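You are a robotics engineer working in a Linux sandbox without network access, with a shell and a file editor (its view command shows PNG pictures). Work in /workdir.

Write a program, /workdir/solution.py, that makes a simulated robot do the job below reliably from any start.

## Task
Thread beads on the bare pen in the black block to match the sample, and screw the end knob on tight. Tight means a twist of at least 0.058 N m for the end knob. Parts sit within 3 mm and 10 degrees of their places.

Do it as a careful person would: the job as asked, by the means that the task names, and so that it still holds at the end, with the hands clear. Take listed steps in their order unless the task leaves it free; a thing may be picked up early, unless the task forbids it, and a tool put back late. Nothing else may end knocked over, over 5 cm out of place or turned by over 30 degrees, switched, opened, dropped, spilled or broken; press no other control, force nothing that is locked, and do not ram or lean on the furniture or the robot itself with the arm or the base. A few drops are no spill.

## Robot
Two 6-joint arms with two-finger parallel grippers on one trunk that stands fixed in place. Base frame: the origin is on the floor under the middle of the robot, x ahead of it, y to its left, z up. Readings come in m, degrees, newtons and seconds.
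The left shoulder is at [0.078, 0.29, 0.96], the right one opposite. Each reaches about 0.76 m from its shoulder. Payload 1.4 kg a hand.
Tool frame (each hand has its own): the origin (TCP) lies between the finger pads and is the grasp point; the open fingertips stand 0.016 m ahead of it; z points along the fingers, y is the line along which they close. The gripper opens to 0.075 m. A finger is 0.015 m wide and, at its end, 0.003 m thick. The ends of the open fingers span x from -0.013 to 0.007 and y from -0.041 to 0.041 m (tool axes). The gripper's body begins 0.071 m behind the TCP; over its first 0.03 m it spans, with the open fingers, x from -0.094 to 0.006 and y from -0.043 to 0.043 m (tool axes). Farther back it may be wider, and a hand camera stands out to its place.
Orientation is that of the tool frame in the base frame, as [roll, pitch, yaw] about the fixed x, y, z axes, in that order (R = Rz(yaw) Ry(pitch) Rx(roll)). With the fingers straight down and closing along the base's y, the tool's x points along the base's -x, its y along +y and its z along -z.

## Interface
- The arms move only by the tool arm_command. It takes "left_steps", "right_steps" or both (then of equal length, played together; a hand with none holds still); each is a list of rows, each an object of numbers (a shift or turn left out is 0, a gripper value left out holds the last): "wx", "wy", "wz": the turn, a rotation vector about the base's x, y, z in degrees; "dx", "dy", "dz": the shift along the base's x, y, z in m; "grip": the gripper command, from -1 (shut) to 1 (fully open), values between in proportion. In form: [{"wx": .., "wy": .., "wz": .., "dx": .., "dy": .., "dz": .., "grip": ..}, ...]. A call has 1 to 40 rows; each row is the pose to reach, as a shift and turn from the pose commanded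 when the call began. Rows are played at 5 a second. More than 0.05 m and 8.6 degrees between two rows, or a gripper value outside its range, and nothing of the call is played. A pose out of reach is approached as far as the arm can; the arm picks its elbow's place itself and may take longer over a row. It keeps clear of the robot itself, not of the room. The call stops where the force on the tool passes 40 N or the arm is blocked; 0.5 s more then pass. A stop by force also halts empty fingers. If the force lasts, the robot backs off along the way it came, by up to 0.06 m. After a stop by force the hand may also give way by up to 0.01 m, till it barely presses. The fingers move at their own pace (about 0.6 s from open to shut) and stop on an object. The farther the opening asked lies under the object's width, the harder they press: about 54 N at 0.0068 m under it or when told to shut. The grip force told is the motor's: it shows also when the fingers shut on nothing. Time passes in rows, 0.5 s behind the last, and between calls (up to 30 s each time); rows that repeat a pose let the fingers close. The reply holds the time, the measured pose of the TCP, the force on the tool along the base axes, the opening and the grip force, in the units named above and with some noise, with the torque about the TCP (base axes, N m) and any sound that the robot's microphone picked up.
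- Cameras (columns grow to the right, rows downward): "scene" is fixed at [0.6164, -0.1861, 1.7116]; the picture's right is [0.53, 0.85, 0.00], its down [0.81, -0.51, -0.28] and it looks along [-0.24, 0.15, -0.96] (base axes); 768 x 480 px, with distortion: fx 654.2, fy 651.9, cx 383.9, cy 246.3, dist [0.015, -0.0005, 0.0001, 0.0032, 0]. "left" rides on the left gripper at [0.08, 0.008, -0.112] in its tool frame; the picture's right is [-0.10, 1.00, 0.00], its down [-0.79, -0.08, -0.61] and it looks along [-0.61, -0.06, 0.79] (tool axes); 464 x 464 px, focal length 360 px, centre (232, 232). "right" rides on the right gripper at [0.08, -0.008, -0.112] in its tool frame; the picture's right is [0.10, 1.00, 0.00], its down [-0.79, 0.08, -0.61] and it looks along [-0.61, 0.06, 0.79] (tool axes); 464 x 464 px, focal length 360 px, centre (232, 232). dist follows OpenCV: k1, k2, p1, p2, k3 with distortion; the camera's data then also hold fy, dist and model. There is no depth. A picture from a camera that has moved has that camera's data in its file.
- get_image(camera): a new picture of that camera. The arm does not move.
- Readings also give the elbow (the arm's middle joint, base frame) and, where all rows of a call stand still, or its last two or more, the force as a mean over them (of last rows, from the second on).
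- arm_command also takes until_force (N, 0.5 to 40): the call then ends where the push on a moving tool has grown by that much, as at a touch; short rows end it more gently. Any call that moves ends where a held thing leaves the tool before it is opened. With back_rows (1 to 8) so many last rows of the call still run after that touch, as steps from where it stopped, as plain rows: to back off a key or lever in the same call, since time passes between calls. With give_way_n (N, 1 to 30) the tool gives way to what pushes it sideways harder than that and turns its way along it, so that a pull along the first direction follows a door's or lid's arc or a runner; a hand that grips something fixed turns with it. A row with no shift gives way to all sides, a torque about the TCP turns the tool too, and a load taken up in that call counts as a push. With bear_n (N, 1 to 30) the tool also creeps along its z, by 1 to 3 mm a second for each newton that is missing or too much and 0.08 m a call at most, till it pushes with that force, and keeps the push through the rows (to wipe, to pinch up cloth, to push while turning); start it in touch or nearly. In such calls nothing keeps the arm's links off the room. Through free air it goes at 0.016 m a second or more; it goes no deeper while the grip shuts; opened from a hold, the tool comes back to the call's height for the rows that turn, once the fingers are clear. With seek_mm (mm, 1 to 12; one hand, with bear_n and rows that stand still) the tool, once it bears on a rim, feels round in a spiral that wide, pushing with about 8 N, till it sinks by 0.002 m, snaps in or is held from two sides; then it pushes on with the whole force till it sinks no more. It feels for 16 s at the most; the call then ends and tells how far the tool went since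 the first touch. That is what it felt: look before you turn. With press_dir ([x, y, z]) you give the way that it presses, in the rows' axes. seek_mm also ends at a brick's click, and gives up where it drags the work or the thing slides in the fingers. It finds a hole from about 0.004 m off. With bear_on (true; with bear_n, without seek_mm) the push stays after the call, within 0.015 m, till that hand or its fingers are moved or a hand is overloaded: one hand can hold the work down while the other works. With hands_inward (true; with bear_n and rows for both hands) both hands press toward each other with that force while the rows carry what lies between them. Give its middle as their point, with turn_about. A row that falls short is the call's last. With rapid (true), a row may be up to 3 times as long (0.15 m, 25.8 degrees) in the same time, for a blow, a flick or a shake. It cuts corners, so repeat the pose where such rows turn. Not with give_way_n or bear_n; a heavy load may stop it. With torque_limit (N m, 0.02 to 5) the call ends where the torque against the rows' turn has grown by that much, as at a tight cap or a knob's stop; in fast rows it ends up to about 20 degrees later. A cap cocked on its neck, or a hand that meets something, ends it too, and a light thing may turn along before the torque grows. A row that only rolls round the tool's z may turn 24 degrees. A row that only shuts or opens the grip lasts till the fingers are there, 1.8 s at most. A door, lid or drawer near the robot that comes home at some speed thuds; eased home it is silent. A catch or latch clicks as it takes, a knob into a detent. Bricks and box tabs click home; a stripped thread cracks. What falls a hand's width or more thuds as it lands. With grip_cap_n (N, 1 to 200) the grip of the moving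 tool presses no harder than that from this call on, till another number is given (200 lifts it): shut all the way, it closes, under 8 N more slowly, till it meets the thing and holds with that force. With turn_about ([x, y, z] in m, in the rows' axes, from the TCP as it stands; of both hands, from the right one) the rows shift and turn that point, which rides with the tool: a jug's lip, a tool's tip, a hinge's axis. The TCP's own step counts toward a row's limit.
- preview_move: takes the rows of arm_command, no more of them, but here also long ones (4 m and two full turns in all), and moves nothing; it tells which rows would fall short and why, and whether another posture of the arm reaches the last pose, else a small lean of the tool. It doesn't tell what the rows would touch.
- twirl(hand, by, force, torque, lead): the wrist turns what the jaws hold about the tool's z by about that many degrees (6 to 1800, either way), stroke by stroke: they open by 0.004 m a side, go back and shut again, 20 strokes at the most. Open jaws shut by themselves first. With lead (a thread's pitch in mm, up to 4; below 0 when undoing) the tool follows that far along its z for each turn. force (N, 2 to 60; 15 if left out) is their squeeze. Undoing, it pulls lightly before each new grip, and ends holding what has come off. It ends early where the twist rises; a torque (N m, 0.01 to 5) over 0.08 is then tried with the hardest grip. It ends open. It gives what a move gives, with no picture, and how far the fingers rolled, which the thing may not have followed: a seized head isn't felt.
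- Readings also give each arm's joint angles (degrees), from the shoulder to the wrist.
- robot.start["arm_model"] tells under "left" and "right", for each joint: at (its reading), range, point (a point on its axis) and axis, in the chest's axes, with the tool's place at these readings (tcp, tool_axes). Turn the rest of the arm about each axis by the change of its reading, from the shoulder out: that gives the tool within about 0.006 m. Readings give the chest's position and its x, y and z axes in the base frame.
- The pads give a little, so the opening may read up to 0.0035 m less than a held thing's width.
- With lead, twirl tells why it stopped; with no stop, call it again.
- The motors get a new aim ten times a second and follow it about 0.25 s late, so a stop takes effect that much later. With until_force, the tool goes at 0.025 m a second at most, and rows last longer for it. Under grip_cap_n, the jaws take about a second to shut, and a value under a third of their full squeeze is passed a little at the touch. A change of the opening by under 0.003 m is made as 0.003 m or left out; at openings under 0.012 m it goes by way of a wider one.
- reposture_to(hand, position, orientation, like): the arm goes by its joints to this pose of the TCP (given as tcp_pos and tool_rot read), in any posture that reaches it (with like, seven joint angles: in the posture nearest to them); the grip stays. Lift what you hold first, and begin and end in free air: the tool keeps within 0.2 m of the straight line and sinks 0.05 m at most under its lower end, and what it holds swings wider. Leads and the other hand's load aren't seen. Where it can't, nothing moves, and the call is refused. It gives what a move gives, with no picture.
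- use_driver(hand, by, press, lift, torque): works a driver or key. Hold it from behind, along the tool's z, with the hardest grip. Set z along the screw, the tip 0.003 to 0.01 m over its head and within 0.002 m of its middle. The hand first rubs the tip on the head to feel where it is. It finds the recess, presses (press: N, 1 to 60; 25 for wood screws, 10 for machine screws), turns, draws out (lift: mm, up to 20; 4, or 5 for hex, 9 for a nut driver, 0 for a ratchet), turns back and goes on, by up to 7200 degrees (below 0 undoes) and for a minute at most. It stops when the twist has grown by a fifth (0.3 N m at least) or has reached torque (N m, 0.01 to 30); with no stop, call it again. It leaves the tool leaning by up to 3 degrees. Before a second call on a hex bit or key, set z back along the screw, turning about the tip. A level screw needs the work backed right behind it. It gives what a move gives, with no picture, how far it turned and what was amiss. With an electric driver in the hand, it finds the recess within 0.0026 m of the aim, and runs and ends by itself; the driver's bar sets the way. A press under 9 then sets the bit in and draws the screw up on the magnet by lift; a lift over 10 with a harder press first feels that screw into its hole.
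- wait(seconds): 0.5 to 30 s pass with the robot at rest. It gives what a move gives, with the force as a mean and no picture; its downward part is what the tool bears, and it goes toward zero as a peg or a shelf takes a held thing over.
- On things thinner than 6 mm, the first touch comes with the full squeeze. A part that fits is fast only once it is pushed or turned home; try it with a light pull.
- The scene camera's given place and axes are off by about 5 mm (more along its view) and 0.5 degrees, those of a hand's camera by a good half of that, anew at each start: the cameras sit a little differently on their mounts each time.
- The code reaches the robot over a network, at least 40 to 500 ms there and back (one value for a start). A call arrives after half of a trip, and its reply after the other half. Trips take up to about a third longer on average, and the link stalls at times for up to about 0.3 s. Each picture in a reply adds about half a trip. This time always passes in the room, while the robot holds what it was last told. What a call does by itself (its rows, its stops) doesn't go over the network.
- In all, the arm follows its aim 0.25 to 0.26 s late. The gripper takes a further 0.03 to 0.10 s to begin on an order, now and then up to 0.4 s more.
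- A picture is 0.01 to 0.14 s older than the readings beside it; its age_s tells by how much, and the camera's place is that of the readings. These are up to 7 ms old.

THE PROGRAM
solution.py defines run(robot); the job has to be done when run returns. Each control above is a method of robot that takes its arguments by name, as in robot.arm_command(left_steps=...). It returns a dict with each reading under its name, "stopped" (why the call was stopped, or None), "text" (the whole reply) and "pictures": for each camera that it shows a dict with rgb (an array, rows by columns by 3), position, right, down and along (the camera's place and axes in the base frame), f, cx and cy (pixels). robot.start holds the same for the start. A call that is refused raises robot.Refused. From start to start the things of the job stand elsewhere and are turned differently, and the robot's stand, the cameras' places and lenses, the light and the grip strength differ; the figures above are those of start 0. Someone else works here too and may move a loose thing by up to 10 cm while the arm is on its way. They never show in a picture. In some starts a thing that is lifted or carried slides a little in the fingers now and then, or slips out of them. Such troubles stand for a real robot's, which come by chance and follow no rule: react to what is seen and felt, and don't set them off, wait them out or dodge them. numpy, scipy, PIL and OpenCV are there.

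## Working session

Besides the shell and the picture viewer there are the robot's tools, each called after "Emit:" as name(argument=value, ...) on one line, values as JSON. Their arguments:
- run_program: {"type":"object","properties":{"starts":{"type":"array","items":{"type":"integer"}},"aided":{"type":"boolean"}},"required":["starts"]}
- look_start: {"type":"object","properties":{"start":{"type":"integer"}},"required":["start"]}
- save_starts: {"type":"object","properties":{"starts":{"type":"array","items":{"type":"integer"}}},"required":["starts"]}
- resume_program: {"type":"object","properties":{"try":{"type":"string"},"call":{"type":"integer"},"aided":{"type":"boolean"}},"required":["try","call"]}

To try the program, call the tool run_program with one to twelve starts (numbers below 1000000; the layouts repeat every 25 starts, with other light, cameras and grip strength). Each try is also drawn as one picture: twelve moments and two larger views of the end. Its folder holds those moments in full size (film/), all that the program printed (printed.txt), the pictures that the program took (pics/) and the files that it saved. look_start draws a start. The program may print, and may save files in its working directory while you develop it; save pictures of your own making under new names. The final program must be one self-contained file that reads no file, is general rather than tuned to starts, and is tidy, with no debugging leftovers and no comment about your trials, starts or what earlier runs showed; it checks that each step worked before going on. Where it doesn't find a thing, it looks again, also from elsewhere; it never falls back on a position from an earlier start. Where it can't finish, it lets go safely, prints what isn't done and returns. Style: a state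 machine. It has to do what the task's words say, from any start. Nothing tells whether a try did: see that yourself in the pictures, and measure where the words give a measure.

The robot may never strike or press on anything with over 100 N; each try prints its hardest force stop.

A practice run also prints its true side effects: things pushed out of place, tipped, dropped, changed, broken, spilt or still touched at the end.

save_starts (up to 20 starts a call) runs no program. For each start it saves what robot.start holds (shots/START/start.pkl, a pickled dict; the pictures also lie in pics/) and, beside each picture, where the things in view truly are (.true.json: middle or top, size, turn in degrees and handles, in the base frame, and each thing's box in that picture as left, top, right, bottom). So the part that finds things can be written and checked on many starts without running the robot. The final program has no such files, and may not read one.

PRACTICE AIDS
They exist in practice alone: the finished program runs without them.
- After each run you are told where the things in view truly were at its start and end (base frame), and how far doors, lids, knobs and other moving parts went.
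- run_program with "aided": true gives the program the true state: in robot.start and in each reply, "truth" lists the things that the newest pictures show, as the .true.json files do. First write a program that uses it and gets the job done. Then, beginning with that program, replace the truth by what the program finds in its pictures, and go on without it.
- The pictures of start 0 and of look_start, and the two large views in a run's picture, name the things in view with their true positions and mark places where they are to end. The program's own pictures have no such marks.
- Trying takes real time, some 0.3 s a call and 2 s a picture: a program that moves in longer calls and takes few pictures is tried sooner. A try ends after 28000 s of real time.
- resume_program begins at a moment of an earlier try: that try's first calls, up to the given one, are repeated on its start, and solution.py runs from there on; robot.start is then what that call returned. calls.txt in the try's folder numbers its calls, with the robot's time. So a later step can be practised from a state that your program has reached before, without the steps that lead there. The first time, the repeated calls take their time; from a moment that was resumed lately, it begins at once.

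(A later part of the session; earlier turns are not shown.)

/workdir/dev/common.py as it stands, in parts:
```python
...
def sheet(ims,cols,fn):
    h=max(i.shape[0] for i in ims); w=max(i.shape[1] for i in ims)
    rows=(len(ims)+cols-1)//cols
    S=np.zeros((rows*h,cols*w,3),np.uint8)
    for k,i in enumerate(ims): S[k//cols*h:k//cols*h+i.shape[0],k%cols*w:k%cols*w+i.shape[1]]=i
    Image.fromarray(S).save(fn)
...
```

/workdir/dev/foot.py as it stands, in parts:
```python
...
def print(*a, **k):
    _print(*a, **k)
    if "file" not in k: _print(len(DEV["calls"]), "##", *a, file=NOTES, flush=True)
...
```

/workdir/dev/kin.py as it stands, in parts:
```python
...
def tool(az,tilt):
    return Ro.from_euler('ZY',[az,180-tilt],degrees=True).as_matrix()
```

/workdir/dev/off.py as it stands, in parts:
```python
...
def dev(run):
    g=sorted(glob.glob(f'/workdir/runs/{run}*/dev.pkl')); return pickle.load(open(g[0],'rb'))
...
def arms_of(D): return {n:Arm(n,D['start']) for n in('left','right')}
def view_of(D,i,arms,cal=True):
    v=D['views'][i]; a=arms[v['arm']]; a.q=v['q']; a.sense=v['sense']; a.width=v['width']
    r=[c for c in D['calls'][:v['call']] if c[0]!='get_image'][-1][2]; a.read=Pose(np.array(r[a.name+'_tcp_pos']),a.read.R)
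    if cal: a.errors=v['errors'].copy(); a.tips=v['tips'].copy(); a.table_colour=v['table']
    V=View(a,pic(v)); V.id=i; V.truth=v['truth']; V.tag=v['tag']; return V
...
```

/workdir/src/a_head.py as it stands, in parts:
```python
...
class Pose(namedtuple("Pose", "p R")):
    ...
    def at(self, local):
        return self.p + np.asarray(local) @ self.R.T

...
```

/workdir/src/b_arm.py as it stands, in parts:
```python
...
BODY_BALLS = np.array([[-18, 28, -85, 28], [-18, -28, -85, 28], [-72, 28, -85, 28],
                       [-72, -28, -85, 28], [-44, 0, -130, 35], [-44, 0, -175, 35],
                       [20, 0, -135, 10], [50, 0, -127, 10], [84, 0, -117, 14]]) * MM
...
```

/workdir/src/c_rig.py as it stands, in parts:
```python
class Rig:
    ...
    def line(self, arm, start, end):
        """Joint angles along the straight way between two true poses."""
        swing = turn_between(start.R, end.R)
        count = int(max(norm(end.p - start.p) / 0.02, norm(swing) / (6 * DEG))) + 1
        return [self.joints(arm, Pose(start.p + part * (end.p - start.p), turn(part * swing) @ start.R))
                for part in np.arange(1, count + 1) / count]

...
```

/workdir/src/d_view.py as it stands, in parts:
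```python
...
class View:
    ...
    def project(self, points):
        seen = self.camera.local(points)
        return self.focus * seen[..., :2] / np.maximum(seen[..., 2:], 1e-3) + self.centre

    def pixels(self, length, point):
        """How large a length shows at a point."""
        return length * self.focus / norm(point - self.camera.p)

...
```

Emit:
run_program(starts=[108,112,101,104,105,107,109,111,115,121], aided=true)

```text
start 108: the program ran to its end; ended at 1199 s after 399 calls; force stops 0; side effects: none; picture: runs/033_start108/film.png
truly, at the start (base frame, m): gold spacer bead middle [0.33, -0.266, 0.744], turned -60.0 degrees; purple round bead middle [0.361, -0.303, 0.747], turned 173.0 degrees; white faceted bead middle [0.262, -0.255, 0.745], turned -122.0 degrees; pink melon bead middle [0.336, -0.146, 0.748], turned 110.0 degrees; teal round bead middle [0.2, -0.429, 0.747], turned 66.0 degrees; gold spacer bead middle [0.412, -0.032, 0.744], turned -76.0 degrees; end knob middle [0.286, -0.177, 0.748], turned -48.0 degrees; blue faceted bead middle [0.343, -0.371, 0.755], turned -135.0 degrees; bare pen middle [0.439, -0.284, 0.822], turned -135.0 degrees; pin board middle [0.324, -0.353, 0.747], turned -135.0 degrees; pen block middle [0.439, -0.284, 0.764], turned -135.0 degrees; pin board middle [0.508, -0.169, 0.747], turned -135.0 degrees; yellow round bead middle [0.564, -0.224, 0.757], turned -135.0 degrees
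truly, at the end (base frame, m): gold spacer bead middle [0.33, -0.266, 0.744], turned -60.0 degrees; purple round bead middle [0.437, -0.284, 0.835], turned -125.0 degrees; white faceted bead middle [0.436, -0.284, 0.847], turned -21.0 degrees; pink melon bead middle [0.436, -0.284, 0.86], turned 143.0 degrees; teal round bead middle [0.2, -0.429, 0.747], turned 66.0 degrees; gold spacer bead middle [0.437, -0.284, 0.824], turned -50.0 degrees; end knob middle [0.286, -0.177, 0.748], turned -48.0 degrees
sample: gold, purple, white, pink, teal, gold, knob
the gold is on the rod
the purple is on the rod
pick: the fingers do not hold the white
the white is on the rod
the pink is on the rod
choose: a move is out of the right arm's reach
choose: a move is out of the right arm's reach
choose: a move is out of the right arm's reach
choose: a move is out of the right arm's reach
choose: a move is out of the right arm's reach
choose: a move is out of the right arm's reach
choose: a move is out of the right arm's reach
not done: teal, gold, knob, tightening
calls 399 views 139 real 416 cpu 42

start 112: the program ran to its end; ended at 673 s after 248 calls; force stops 0; side effects: bp bead1 is still touched; picture: runs/033_start112/film.png
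truly, at the start (base frame, m): gold spacer bead middle [0.221, -0.375, 0.744], turned -118.0 degrees; purple round bead middle [0.299, -0.249, 0.747], turned -26.0 degrees; white faceted bead middle [0.357, -0.409, 0.755], turned -130.0 degrees; pink melon bead middle [0.497, -0.348, 0.748], turned 24.0 degrees; teal round bead middle [0.352, -0.289, 0.747], turned 77.0 degrees; gold spacer bead middle [0.536, -0.061, 0.744], turned -76.0 degrees; end knob middle [0.355, -0.19, 0.748], turned 61.0 degrees; blue faceted bead middle [0.343, -0.371, 0.755], turned -135.0 degrees; pin board middle [0.324, -0.353, 0.747], turned -135.0 degrees; bare pen middle [0.439, -0.284, 0.822], turned -135.0 degrees; pen block middle [0.439, -0.284, 0.764], turned -135.0 degrees; pin board middle [0.508, -0.169, 0.747], turned -135.0 degrees; yellow round bead middle [0.564, -0.224, 0.757], turned -135.0 degrees
truly, at the end (base frame, m): gold spacer bead middle [0.222, -0.374, 0.949], turned -118.0 degrees; purple round bead middle [0.437, -0.284, 0.835], turned -17.0 degrees; white faceted bead middle [0.436, -0.284, 0.847], turned -46.0 degrees; pink melon bead middle [0.436, -0.284, 0.86], turned 103.0 degrees; teal round bead middle [0.436, -0.284, 0.876], turned 128.0 degrees; gold spacer bead middle [0.437, -0.284, 0.824], turned -42.0 degrees; end knob middle [0.355, -0.19, 0.748], turned 61.0 degrees; blue faceted bead middle [0.343, -0.371, 0.755], turned -135.0 degrees; pin board middle [0.325, -0.353, 0.747], turned -135.0 degrees; bare pen middle [0.438, -0.284, 0.822], turned -135.0 degrees; pen block middle [0.439, -0.284, 0.764], turned -135.0 degrees; pin board middle [0.508, -0.169, 0.747], turned -135.0 degrees; yellow round bead middle [0.564, -0.224, 0.757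], turned -135.0 degrees
sample: gold, purple, white, pink, teal, gold, knob
the gold is on the rod
the purple is on the rod
the white is on the rod
the pink is on the rod
the teal is on the rod
set_down: a move is out of the right arm's reach
set_down: a move is out of the right arm's reach
set_down: a move is out of the right arm's reach
set_down: a move is out of the right arm's reach
set_down: a move is out of the right arm's reach
set_down: a move is out of the right arm's reach
set_down: a move is out of the right arm's reach
finish: a move is out of the right arm's reach
not done: gold, knob, tightening
calls 248 views 70 real 256 cpu 17

start 101: the program ran to its end; ended at 831 s after 331 calls; force stops 0; side effects: none; picture: runs/033_start101/film.png
truly, at the start (base frame, m): gold spacer bead middle [0.355, 0.029, 0.744], turned 132.0 degrees; purple round bead middle [0.339, -0.129, 0.747], turned -64.0 degrees; white faceted bead middle [0.38, -0.061, 0.745], turned 146.0 degrees; pink melon bead middle [0.601, -0.033, 0.748], turned -105.0 degrees; teal round bead middle [0.446, 0.017, 0.747], turned -159.0 degrees; gold spacer bead middle [0.409, -0.229, 0.744], turned 81.0 degrees; end knob middle [0.678, -0.039, 0.748], turned -51.0 degrees; pin board middle [0.479, 0.09, 0.747], turned -90.0 degrees; bare pen middle [0.511, -0.04, 0.822], turned -90.0 degrees; yellow round bead middle [0.557, 0.09, 0.757], turned -90.0 degrees; pen block middle [0.511, -0.04, 0.764], turned -90.0 degrees; sliding lid middle [0.466, 0.362, 0.749], turned 0.0 degrees; sample stand middle [0.632, 0.181, 0.823], turned -101.0 degrees; pin board middle [0.479, -0.17, 0.747], turned -90.0 degrees
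truly, at the end (base frame, m): gold spacer bead middle [0.509, -0.041, 0.824], turned 133.0 degrees; purple round bead middle [0.509, -0.041, 0.835], turned -47.0 degrees; white faceted bead middle [0.509, -0.042, 0.847], turned 160.0 degrees; pink melon bead middle [0.509, -0.041, 0.86], turned -81.0 degrees; teal round bead middle [0.508, -0.042, 0.876], turned -139.0 degrees; gold spacer bead middle [0.508, -0.042, 0.887], turned 120.0 degrees; end knob middle [0.508, -0.042, 0.901], turned -24.0 degrees
sample: gold, purple, white, pink, teal, gold, knob
the gold is on the rod
the purple is on the rod
the white is on the rod
the pink is on the rod
the teal is on the rod
the gold is on the rod
the knob is on the rod
not done: tightening
calls 331 views 99 real 330 cpu 21

start 104: the program ran to its end; ended at 747 s after 284 calls; force stops 0; side effects: none; picture: runs/033_start104/film.png
truly, at the start (base frame, m): gold spacer bead middle [0.362, -0.196, 0.744], turned 24.0 degrees; purple round bead middle [0.293, 0.108, 0.747], turned -106.0 degrees; white faceted bead middle [0.281, 0.036, 0.745], turned -172.0 degrees; pink melon bead middle [0.38, 0.065, 0.748], turned -6.0 degrees; teal round bead middle [0.424, 0.299, 0.747], turned -112.0 degrees; gold spacer bead middle [0.402, 0.141, 0.744], turned 85.0 degrees; end knob middle [0.558, -0.045, 0.748], turned 156.0 degrees; bare pen middle [0.461, 0.06, 0.822], turned -90.0 degrees; pin board middle [0.429, 0.19, 0.747], turned -90.0 degrees; pen block middle [0.461, 0.06, 0.764], turned -90.0 degrees; pin board middle [0.429, -0.07, 0.747], turned -90.0 degrees; blue faceted bead middle [0.455, -0.07, 0.755], turned -90.0 degrees; yellow round bead middle [0.507, 0.19, 0.757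], turned -90.0 degrees; sample stand middle [0.614, 0.231, 0.823], turned -64.0 degrees; sliding lid middle [0.416, 0.462, 0.749], turned 0.0 degrees
truly, at the end (base frame, m): gold spacer bead middle [0.458, 0.058, 0.887], turned 68.0 degrees; purple round bead middle [0.459, 0.059, 0.835], turned -104.0 degrees; white faceted bead middle [0.459, 0.059, 0.847], turned -177.0 degrees; pink melon bead middle [0.459, 0.058, 0.86], turned 7.0 degrees; teal round bead middle [0.459, 0.058, 0.876], turned -163.0 degrees; gold spacer bead middle [0.46, 0.059, 0.824], turned 94.0 degrees; end knob middle [0.459, 0.058, 0.901], turned -171.0 degrees
sample: gold, purple, white, pink, teal, gold, knob
the gold is on the rod
the purple is on the rod
the white is on the rod
the pink is on the rod
the teal is on the rod
the gold is on the rod
the knob is on the rod
not done: tightening
calls 284 views 91 real 291 cpu 22

start 105: the program ran to its end; ended at 804 s after 290 calls; force stops 0; side effects: none; picture: runs/033_start105/film.png
truly, at the start (base frame, m): gold spacer bead middle [0.312, 0.256, 0.744], turned 74.0 degrees; purple round bead middle [0.34, 0.06, 0.747], turned 3.0 degrees; white faceted bead middle [0.564, -0.025, 0.745], turned 15.0 degrees; pink melon bead middle [0.243, -0.045, 0.748], turned -62.0 degrees; teal round bead middle [0.518, -0.003, 0.747], turned -174.0 degrees; gold spacer bead middle [0.383, 0.019, 0.744], turned -133.0 degrees; end knob middle [0.48, -0.144, 0.748], turned 179.0 degrees; pin board middle [0.429, -0.07, 0.747], turned -90.0 degrees; bare pen middle [0.461, 0.06, 0.822], turned -90.0 degrees; blue faceted bead middle [0.455, -0.07, 0.755], turned -90.0 degrees; pin board middle [0.429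, 0.19, 0.747], turned -90.0 degrees; sample stand middle [0.411, 0.319, 0.823], turned -62.0 degrees; pen block middle [0.461, 0.06, 0.764], turned -90.0 degrees; yellow round bead middle [0.507, 0.19, 0.757], turned -90.0 degrees; sliding lid middle [0.416, 0.462, 0.749], turned 0.0 degrees
truly, at the end (base frame, m): gold spacer bead middle [0.458, 0.061, 0.887], turned 70.0 degrees; purple round bead middle [0.459, 0.061, 0.835], turned -8.0 degrees; white faceted bead middle [0.459, 0.061, 0.847], turned 48.0 degrees; pink melon bead middle [0.459, 0.061, 0.86], turned -21.0 degrees; teal round bead middle [0.459, 0.061, 0.876], turned -175.0 degrees; gold spacer bead middle [0.46, 0.061, 0.824], turned -144.0 degrees; end knob middle [0.459, 0.061, 0.901], turned -139.0 degrees
sample: gold, purple, white, pink, teal, gold, knob
the gold is on the rod
the purple is on the rod
the white is on the rod
the pink is on the rod
the teal is on the rod
the gold is on the rod
the knob is on the rod
not done: tightening
calls 290 views 89 real 312 cpu 21

start 107: the program ran to its end; ended at 979 s after 338 calls; force stops 0; side effects: none; picture: runs/033_start107/film.png
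truly, at the start (base frame, m): gold spacer bead middle [0.652, -0.031, 0.744], turned -115.0 degrees; purple round bead middle [0.438, -0.063, 0.747], turned 80.0 degrees; white faceted bead middle [0.368, 0.166, 0.745], turned 50.0 degrees; pink melon bead middle [0.541, -0.262, 0.748], turned -140.0 degrees; teal round bead middle [0.355, -0.054, 0.747], turned 56.0 degrees; gold spacer bead middle [0.401, 0.036, 0.744], turned -142.0 degrees; end knob middle [0.325, -0.117, 0.748], turned -27.0 degrees; bare pen middle [0.511, -0.04, 0.822], turned -90.0 degrees; pin board middle [0.479, 0.09, 0.747], turned -90.0 degrees; pin board middle [0.479, -0.17, 0.747], turned -90.0 degrees; blue faceted bead middle [0.505, -0.17, 0.755], turned -90.0 degrees; pen block middle [0.511, -0.04, 0.764], turned -90.0 degrees; yellow round bead middle [0.557, 0.09, 0.757], turned -90.0 degrees; sample stand middle [0.59, 0.204, 0.823], turned -71.0 degrees; sliding lid middle [0.466, 0.362, 0.749], turned 0.0 degrees
truly, at the end (base frame, m): gold spacer bead middle [0.508, -0.043, 0.887], turned -99.0 degrees; purple round bead middle [0.51, -0.042, 0.835], turned 98.0 degrees; white faceted bead middle [0.509, -0.042, 0.847], turned 43.0 degrees; pink melon bead middle [0.509, -0.042, 0.86], turned -96.0 degrees; teal round bead middle [0.509, -0.042, 0.876], turned 67.0 degrees; gold spacer bead middle [0.51, -0.041, 0.824], turned -138.0 degrees; end knob middle [0.508, -0.043, 0.901], turned -11.0 degrees
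sample: gold, purple, white, pink, teal, gold, knob
the gold is on the rod
the purple is on the rod
the white is on the rod
the pink is on the rod
the teal is on the rod
pick: the gold is no longer where it was
the gold is on the rod
the knob is on the rod
not done: tightening
calls 338 views 100 real 368 cpu 25

start 109: the program ran to its end; ended at 928 s after 360 calls; force stops 0; side effects: none; picture: runs/033_start109/film.png
truly, at the start (base frame, m): gold spacer bead middle [0.555, -0.182, 0.744], turned 132.0 degrees; purple round bead middle [0.454, 0.133, 0.747], turned 79.0 degrees; white faceted bead middle [0.39, -0.138, 0.745], turned -135.0 degrees; pink melon bead middle [0.666, 0.044, 0.748], turned 155.0 degrees; teal round bead middle [0.374, 0.138, 0.747], turned 167.0 degrees; gold spacer bead middle [0.497, 0.056, 0.744], turned -125.0 degrees; end knob middle [0.462, 0.075, 0.748], turned -123.0 degrees; pin board middle [0.529, -0.07, 0.747], turned -90.0 degrees; blue faceted bead middle [0.555, -0.07, 0.755], turned -90.0 degrees; sliding lid middle [0.516, 0.462, 0.749], turned 0.0 degrees; sample stand middle [0.525, 0.319, 0.823], turned -71.0 degrees; bare pen middle [0.561, 0.06, 0.822], turned -90.0 degrees; pen block middle [0.561, 0.06, 0.764], turned -90.0 degrees
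truly, at the end (base frame, m): gold spacer bead middle [0.56, 0.059, 0.887], turned -174.0 degrees; purple round bead middle [0.56, 0.059, 0.835], turned 40.0 degrees; white faceted bead middle [0.56, 0.059, 0.847], turned -146.0 degrees; pink melon bead middle [0.56, 0.059, 0.86], turned 133.0 degrees; teal round bead middle [0.56, 0.059, 0.876], turned 130.0 degrees; gold spacer bead middle [0.56, 0.059, 0.824], turned -140.0 degrees; end knob middle [0.56, 0.059, 0.901], turned -160.0 degrees
sample: gold, purple, white, pink, teal, gold, knob
pick: the gold is no longer where it was
the gold is on the rod
the purple is on the rod
the white is on the rod
the pink is on the rod
the teal is on the rod
the gold is on the rod
the knob is on the rod
not done: tightening
calls 360 views 109 real 380 cpu 25

start 111: the program ran to its end; ended at 1126 s after 349 calls; force stops 0; side effects: none; picture: runs/033_start111/film.png
truly, at the start (base frame, m): gold spacer bead middle [0.682, -0.056, 0.744], turned 156.0 degrees; purple round bead middle [0.36, -0.141, 0.747], turned -87.0 degrees; white faceted bead middle [0.388, -0.069, 0.745], turned 74.0 degrees; pink melon bead middle [0.677, 0.057, 0.748], turned -72.0 degrees; teal round bead middle [0.49, -0.251, 0.747], turned 58.0 degrees; gold spacer bead middle [0.469, -0.056, 0.744], turned 72.0 degrees; end knob middle [0.44, 0.055, 0.748], turned 84.0 degrees; pin board middle [0.529, -0.12, 0.747], turned -90.0 degrees; sliding lid middle [0.516, 0.412, 0.749], turned 0.0 degrees; blue faceted bead middle [0.555, -0.12, 0.755], turned -90.0 degrees; bare pen middle [0.561, 0.01, 0.822], turned -90.0 degrees; pen block middle [0.561, 0.01, 0.764], turned -90.0 degrees; wooden bead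 case middle [0.576, 0.63, 0.761], turned -90.0 degrees
truly, at the end (base frame, m): gold spacer bead middle [0.682, -0.056, 0.744], turned 156.0 degrees; purple round bead middle [0.559, 0.009, 0.835], turned -53.0 degrees; white faceted bead middle [0.559, 0.008, 0.847], turned 100.0 degrees; pink melon bead middle [0.633, 0.0, 0.748], turned -72.0 degrees; teal round bead middle [0.49, -0.251, 0.747], turned 58.0 degrees; gold spacer bead middle [0.56, 0.009, 0.824], turned 103.0 degrees; end knob middle [0.44, 0.055, 0.748], turned 84.0 degrees
sample: gold, purple, white, pink, teal, gold, knob
the gold is on the rod
the purple is on the rod
the white is on the rod
pick: the pink is no longer where it was
choose: no pink is in view and within reach
choose: no pink is in view and within reach
choose: no pink is in view and within reach
choose: no pink is in view and within reach
choose: no pink is in view and within reach
choose: no pink is in view and within reach
choose: no pink is in view and within reach
not done: pink, teal, gold, knob, tightening
calls 349 views 125 real 381 cpu 38

start 115: the program ran to its end; ended at 760 s after 282 calls; force stops 0; side effects: bp bead1 is still touched; picture: runs/033_start115/film.png
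truly, at the start (base frame, m): gold spacer bead middle [0.222, -0.398, 0.744], turned 16.0 degrees; purple round bead middle [0.551, -0.291, 0.747], turned -154.0 degrees; white faceted bead middle [0.307, -0.207, 0.745], turned 103.0 degrees; pink melon bead middle [0.371, -0.24, 0.748], turned -25.0 degrees; teal round bead middle [0.386, -0.329, 0.747], turned -18.0 degrees; gold spacer bead middle [0.474, -0.375, 0.744], turned 161.0 degrees; end knob middle [0.513, -0.044, 0.748], turned 65.0 degrees; blue faceted bead middle [0.343, -0.371, 0.755], turned -135.0 degrees; pin board middle [0.325, -0.353, 0.747], turned -135.0 degrees; bare pen middle [0.439, -0.284, 0.822], turned -135.0 degrees; pen block middle [0.439, -0.284, 0.764], turned -135.0 degrees; pin board middle [0.508, -0.169, 0.747], turned -135.0 degrees; yellow round bead middle [0.564, -0.224, 0.757], turned -135.0 degrees
truly, at the end (base frame, m): gold spacer bead middle [0.221, -0.398, 0.947], turned 16.0 degrees; purple round bead middle [0.438, -0.285, 0.835], turned -102.0 degrees; white faceted bead middle [0.437, -0.285, 0.847], turned 123.0 degrees; pink melon bead middle [0.438, -0.285, 0.86], turned 35.0 degrees; teal round bead middle [0.437, -0.285, 0.876], turned 21.0 degrees; gold spacer bead middle [0.438, -0.284, 0.824], turned -136.0 degrees; end knob middle [0.513, -0.044, 0.748], turned 65.0 degrees; blue faceted bead middle [0.343, -0.371, 0.755], turned -135.0 degrees; pin board middle [0.325, -0.353, 0.747], turned -135.0 degrees; bare pen middle [0.438, -0.284, 0.822], turned -135.0 degrees; pen block middle [0.439, -0.284, 0.764], turned -135.0 degrees; pin board middle [0.508, -0.169, 0.747], turned -135.0 degrees; yellow round bead middle [0.564, -0.224, 0.757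], turned -135.0 degrees
sample: gold, purple, white, pink, teal, gold, knob
the gold is on the rod
the purple is on the rod
the white is on the rod
the pink is on the rod
pick: the teal is no longer where it was
the teal is on the rod
set_down: a move is out of the right arm's reach
set_down: a move is out of the right arm's reach
set_down: a move is out of the right arm's reach
set_down: a move is out of the right arm's reach
set_down: a move is out of the right arm's reach
set_down: a move is out of the right arm's reach
set_down: a move is out of the right arm's reach
finish: a move is out of the right arm's reach
not done: gold, knob, tightening
calls 282 views 85 real 291 cpu 22

start 121: the program ran to its end; ended at 747 s after 290 calls; force stops 0; side effects: none; picture: runs/033_start121/film.png
truly, at the start (base frame, m): gold spacer bead middle [0.287, -0.019, 0.744], turned 92.0 degrees; purple round bead middle [0.255, -0.091, 0.747], turned 107.0 degrees; white faceted bead middle [0.499, -0.058, 0.745], turned 7.0 degrees; pink melon bead middle [0.334, -0.021, 0.748], turned -160.0 degrees; teal round bead middle [0.395, -0.112, 0.747], turned -9.0 degrees; gold spacer bead middle [0.252, -0.215, 0.744], turned 47.0 degrees; end knob middle [0.292, -0.053, 0.748], turned -100.0 degrees; blue faceted bead middle [0.405, -0.17, 0.755], turned -90.0 degrees; bare pen middle [0.411, -0.04, 0.822], turned -90.0 degrees; pin board middle [0.379, -0.17, 0.747], turned -90.0 degrees; pin board middle [0.379, 0.09, 0.747], turned -90.0 degrees; pen block middle [0.411, -0.04, 0.764], turned -90.0 degrees; yellow round bead middle [0.457, 0.09, 0.757], turned -90.0 degrees; sample stand middle [0.543, 0.189, 0.823], turned -32.0 degrees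; sliding lid middle [0.366, 0.362, 0.749], turned 0.0 degrees
truly, at the end (base frame, m): gold spacer bead middle [0.41, -0.039, 0.824], turned 93.0 degrees; purple round bead middle [0.409, -0.039, 0.835], turned 127.0 degrees; white faceted bead middle [0.409, -0.039, 0.847], turned 45.0 degrees; pink melon bead middle [0.409, -0.039, 0.86], turned -174.0 degrees; teal round bead middle [0.408, -0.038, 0.876], turned 8.0 degrees; gold spacer bead middle [0.408, -0.038, 0.887], turned 72.0 degrees; end knob middle [0.408, -0.038, 0.901], turned -106.0 degrees
sample: gold, purple, white, pink, teal, gold, knob
the gold is on the rod
the purple is on the rod
the white is on the rod
the pink is on the rod
the teal is on the rod
the gold is on the rod
the knob is on the rod
not done: tightening
calls 290 views 91 real 313 cpu 24
```

```bash
cd /workdir/dev; python w15.py 033 | grep -v "choose: \|set_down: " | cut -c1-210
```

```text
033_start101

 gold   r s0 t35 o35    +1 20/132/27 hand -0.1,0.0,-0.6 part 0.0,0.0,-0.2 sd 0.2 sh 0.9 rod 0.09 L24 m 2.4 0.7 1.1 0.6 0.7 0.1 sunk -11.4 purple L14; white L4; pink L2;
 teal   r s-10 t35 o38  +1 20/132/27 hand -0.1,0.0,-0.5 part 0.6,0.1,0.3 sd 0.3 sh 0.9 rod 0.08 L15 m 3.4 1.1 0.4 sunk -8.8 gold L7;
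 knob   r s0 t51 o35    +0 20/132/23 hand -0.6,-0.1,-0.8 part -1.6,-0.2,1.4 sd 0.2 sh 0.8 rod 0.09 L3 m 1.5 0.0 sunk -5.4 deep 5.7
    331 ## not done: tightening | knob r s0 t51 o35
033_start104
 gold L13; purple L3; white L5; pink L5; teal L3; gold L3;
 knob   r s0 t35 o35    +0 20/133/28 hand 0.1,0.1,-0.2 part -0.5,-0.2,0.7 sd 0.2 sh 0.9 rod 0.07 L5 m 2.8 0.1 sunk -5.6 deep 5.9
    284 ## not done: tightening | knob r s0 t35 o35
033_start105
 gold L8; purple L3;
 white  r s0 t35 o38    -1 20/132/28 hand 0.0,0.0,0.4 part 0.0,0.0,0.0 sd 0.2 sh 0.8 rod 0.11 L15 m 4.1 1.2 0.2 sunk -11.0 pink L4; teal L2; gold L4;
 knob   r s0 t35 o35    -0 20/132/28 hand 0.0,0.0,0.2 part 0.2,0.1,0.2 sd 0.2 sh 0.8 rod 0.09 L12 m 1.8 0.5 0.2 sunk -4.0 deep 2.9
    290 ## not done: tightening | knob r s0 t35 o35
033_start107
 gold L8; purple L7; white L4; pink L6;
 teal   r s0 t35 o38    +0 20/132/27 hand 0.1,0.0,0.5 part -0.3,0.0,-0.4 sd 0.2 sh 0.9 rod 0.08 L22 m 3.4 0.8 1.2 0.3 sunk -12.2
    247 ## pick: the gold is no longer where it was | gold l s0 t40 o35
 gold   r s10 t51 o35   -1 20/132/23 hand -0.2,-0.1,0.2 part -0.9,-0.1,0.5 sd 0.2 sh 0.9 rod 0.10 L6 m 1.2 0.3 sunk -12.7
 knob   r s0 t35 o35    +0 20/132/27 hand 0.1,0.0,0.6 part 0.3,0.1,0.2 sd 0.1 sh 0.8 rod 0.06 L4 m 3.1 0.1 sunk -4.2 deep 5.6
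    338 ## not done: tightening | knob r s0 t35 o35
033_start108
 gold L2; purple L3;
    125 ## pick: the fingers do not hold the white | white r s70 t35 o38
 white  r s-50 t35 o38  +2 60/134/37 hand -0.1,-0.1,1.9 part 1.1,0.3,-2.2 sd 0.6 sh 1.0 rod 0.04 L22 m 2.4 0.6 0.7 0.9 0.7 0.2 sunk -11.1 pink L7;
    399 ## not done: teal, gold, knob, tightening | pink r s0 t35 o43
033_start109

    66 ## pick: the gold is no longer where it was | gold l s0 t40 o35 gold L7; purple L3;
 white  l s0 t40 o38    +1 -40/131/27 hand 0.2,-0.1,0.7 part -0.4,0.2,0.0 sd 0.2 sh 0.5 rod 0.10 L16 m 1.7 0.9 0.4 sunk -11.7
 pink   l s-20 t40 o43  +0 -40/131/27 hand -0.4,0.2,0.8 part -1.3,0.6,1.0 sd 0.1 sh 0.8 rod 0.10 L15 m 4.1 0.7 0.4 sunk -15.3
 teal   l s0 t40 o38    +1 -40/131/27 hand -0.4,0.2,0.2 part -1.3,0.6,0.1 sd 0.8 sh 0.9 rod 0.09 L20 m 2.3 0.7 1.6 0.7 0.4 sunk -12.5
 gold   r s0 t51 o35    -0 30/136/23 hand -0.6,-0.2,0.8 part -1.0,-0.3,-0.2 sd 0.3 sh 0.8 rod 0.11 L5 m 1.5 0.1 sunk -11.6
 knob   l s0 t40 o35    +0 -40/131/27 hand -0.1,0.0,0.2 part 0.1,0.0,0.5 sd 0.2 sh 0.8 rod 0.10 L4 m 3.0 0.3 sunk -4.1 deep 2.0
    360 ## not done: tightening | knob l s0 t40 o35
033_start111
 gold L3; purple L3; white L12;
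    160 ## pick: the pink is no longer where it was | pink l s0 t45 o43
    349 ## not done: pink, teal, gold, knob, tightening | pink l s0 t45 o43
033_start112
 gold L7; purple L4; white L7;
 pink   r s-10 t25 o43  -1 60/135/31 hand -0.6,-0.2,1.5 part 0.0,0.0,-0.4 sd 0.2 sh 0.9 rod 0.06 L2 m 2.5 0.4 sunk -11.7 teal L7;
    248 ## finish: a move is out of the right arm's reach | gold r s-20 t-20 o35
    248 ## not done: gold, knob, tightening | gold r s-20 t-20 o35
033_start115
 gold L11; purple L4; white L9; pink L2;
    194 ## pick: the teal is no longer where it was | teal r s0 t35 o38 teal L2;
    282 ## finish: a move is out of the right arm's reach | gold r s0 t-20 o35
    282 ## not done: gold, knob, tightening | gold r s0 t-20 o35
033_start121
 gold L7; purple L10;
 white  r s-10 t25 o38  -0 20/137/29 hand -0.1,0.0,-0.9 part 0.2,0.1,0.8 sd 0.1 sh 0.9 rod 0.08 L3 m 2.6 0.4 sunk -13.0 pink L7; teal L5; gold L6;
 knob   l s0 t35 o35    +1 -20/137/27 hand 0.0,0.0,1.1 part -0.4,0.1,0.2 sd 0.5 sh 0.8 rod 0.10 L9 m 4.9 0.8 0.4 sunk -5.1 deep 4.6
    290 ## not done: tightening | knob l s0 t35 o35
```

```bash
cd /workdir/dev; cat > w30.py <<'E'
from off import *
ims=[]
for run,idx in (('033_start108',0),('033_start105',0),('033_start111',0)):
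    D=dev(run); A=arms_of(D); f=D['fits'][idx]; O=view_of(D,f['own'],A); V=view_of(D,f['view'],A); w=D['views'][f['own']]['width']
    im=np.uint8(255*(V.rgb/255.)**.55); im=cv2.resize(im,None,fx=1.1,fy=1.1)
    for b in BODY_BALLS:
        c=O.tool.at(b[:3]); cv2.circle(im,tuple(np.int32(V.project(c)*1.1)),int(V.pixels(b[3],c)*1.1),(255,0,0),1)
    box=np.array(list(product((-.094,.006),(-.043,.043),(-.071,-.101)))); P=np.int32(V.project(O.tool.at(box))*1.1)
    for i in range(8):
        for k in(1,2,4):
            if i&k: cv2.line(im,tuple(P[i]),tuple(P[i^k]),(0,0,255),1)
    ims.append(im[::-1,::-1].copy())
sheet(ims,3,'a.png')
E
python w30.py
```

```text
(no output)
```

View /workdir/dev/a.png

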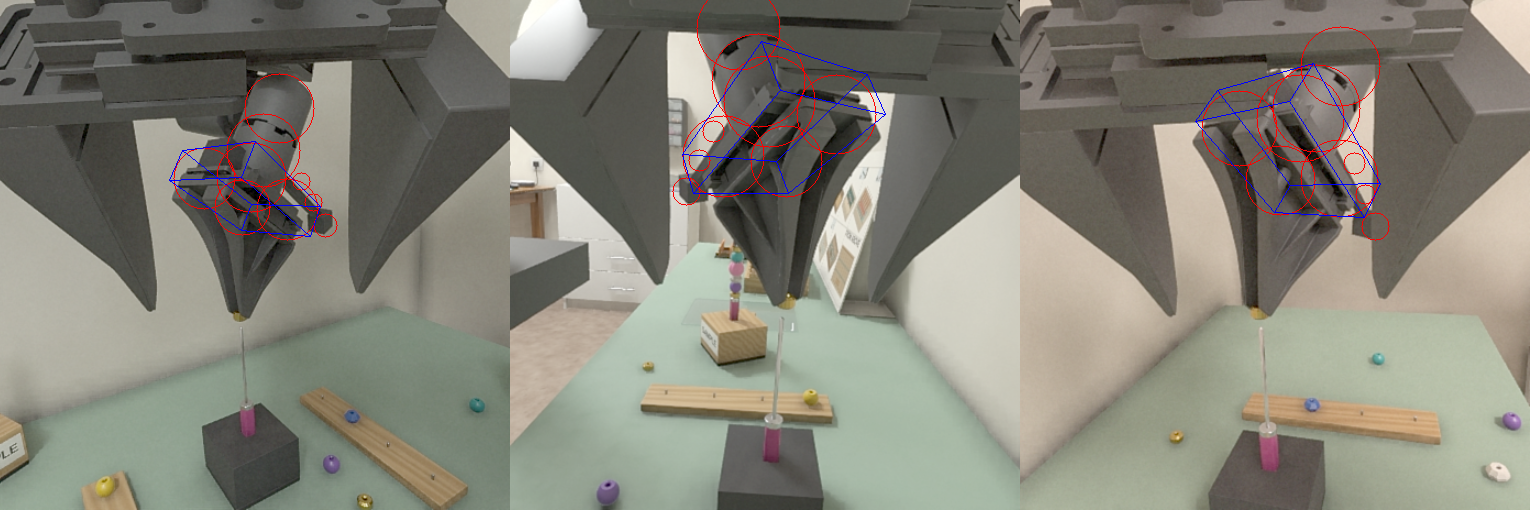

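```bash
cd /workdir/dev; grep -n "^1[0-2][0-9] " ../runs/033_start108/notes.txt | tail -28 | cut -c1-130; grep -A6 "^15[0-9] .*chose" ../runs/033_start108/notes.txt | head -8; cat w10.py; python - <<'E'
from off import *
D=dev('033_start108')
for i in range(119,128):
    fn,k,r=D['calls'][i]
    if fn!='get_image': print(i+1,fn,r['right_tcp_pos'],r['right_gripper_width'],[t['centre'] for t in r.get('truth',[]) if t['name'].startswith('white')])
    else: print(i+1,[t['centre'] for t in r.get('truth',[]) if t['name'].startswith('white')])
E
```

```text
35:100   thread 59.99999999999999 133.57077055337857 2.5613984179291713 0.36680343742833227
36:104     land [0.2 1.3 0.6] [0.1 1.3 0. ]
37:106    40 part [-0.6 -0.2  1.4] [ 0.4  0.1 -0.5] 0.98 1.00
38:106    40 rod -2.9 0.036
39:106    39 rod 2.8 0.138
40:106   miss 2.89 [-2.9  0.5  7. ]
41:107     land [ 0.2 -0.5 -0.2] [ 0.2 -0.5  0. ]
42:108     land [-0.2  0.  -0.5] [-0.1  0.   0. ]
43:110    42 part [-0.6 -0.2  1.4] [ 0.4  0.1 -0.8] 0.96 1.00
44:110    42 rod -3.1 0.048
45:110    41 rod 2.8 0.138
46:110   miss 0.23 [-3.   0.2  7. ]
47:111   sunk [ -4.6   0.6 -12.6]
48:111   deep 12.6
49:115   seated 43 purple [-1.8 -0.6 -0.1] 0.86
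50:115 ## the purple is on the rod
51:115   chose [ 268.1 -258.8  745. ] right 70.0 35.0 38.00000000000001
52:118   sight 44 white [ 267.4 -258.1  745. ] 1.00 1.00 [1.6 1. ]
53:119     land [ 0.5 -0.3 -0.3] [ 0.9 -0.4  0. ]
54:120     land [-0.1  0.  -0.3] [ 0.2 -0.   0. ]
55:121     touch 0.89 741.6 [-0.1, -0.3, 1.1]
56:122     touch 0.22 741.1 [-1.1, -1.3, 5.2]
57:123   sight 45 white [ 266.7 -264.   746.1] 0.00 1.78 [ 0.7 -4.6]
58:124     land [-0.4  0.3  0.3] [-0.7  0.3  0. ]
59:125 ## pick: the fingers do not hold the white
152   chose [ 320.3 -249.7  745. ] right -50.0 35.0 38.00000000000001
155   sight 56 white [ 320.6 -249.9  745. ] 1.00 0.09 [-0.2  0.5]
156     land [ 0.   1.3 -0.5] [0.4 1.4 0. ]
157     land [-0.  -1.  -0.2] [ 0.2 -0.9  0. ]
158     touch 0.64 741.8 [-1.8, -0.7, 4.1]
159     touch 0.10 741.7 [-3.8, -1.5, 6.9]
160   sight 57 white [ 317.8 -248.3  746.7] 0.89 0.06 [-0.7 -1.2]
from off import *
import sys
ims=[]
for arg in sys.argv[1:]:
    if '_' in arg: D=dev(arg); A=arms_of(D); continue
    V=view_of(D,int(arg),A); c=V.project(V.tool.at(CORNER)); x,y=np.int32(c); R=60
    im=cv2.copyMakeBorder(V.rgb,99,99,99,99,0)[99+y-R:99+y+R,99+x-R:99+x+R][::-1,::-1]
    ims.append(lab(cv2.resize(im,(240,240),interpolation=cv2.INTER_CUBIC),arg))
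sheet(ims,6,'a.png')
120 arm_command [0.2638, -0.2615, 0.7604] 0.0382 [[0.314, -0.246, 0.745]]
121 arm_command [0.2616, -0.261, 0.7576] 0.0382 [[0.314, -0.246, 0.745]]
122 arm_command [0.2618, -0.2606, 0.7571] 0.0382 [[0.314, -0.246, 0.745]]
123 [[0.314, -0.246, 0.745]]
124 arm_command [0.2615, -0.2627, 0.7585] 0.0382 [[0.314, -0.246, 0.745]]
125 arm_command [0.2611, -0.2627, 0.7583] 0.0 [[0.314, -0.246, 0.745]]
126 reposture_to [0.2612, -0.2627, 0.7583] 0.0 [[0.314, -0.246, 0.745]]
127 arm_command [0.2613, -0.2628, 0.7584] 0.0 [[0.314, -0.246, 0.745]]
128 reposture_to [0.2613, -0.2627, 0.7583] 0.0 [[0.314, -0.246, 0.745]]
```

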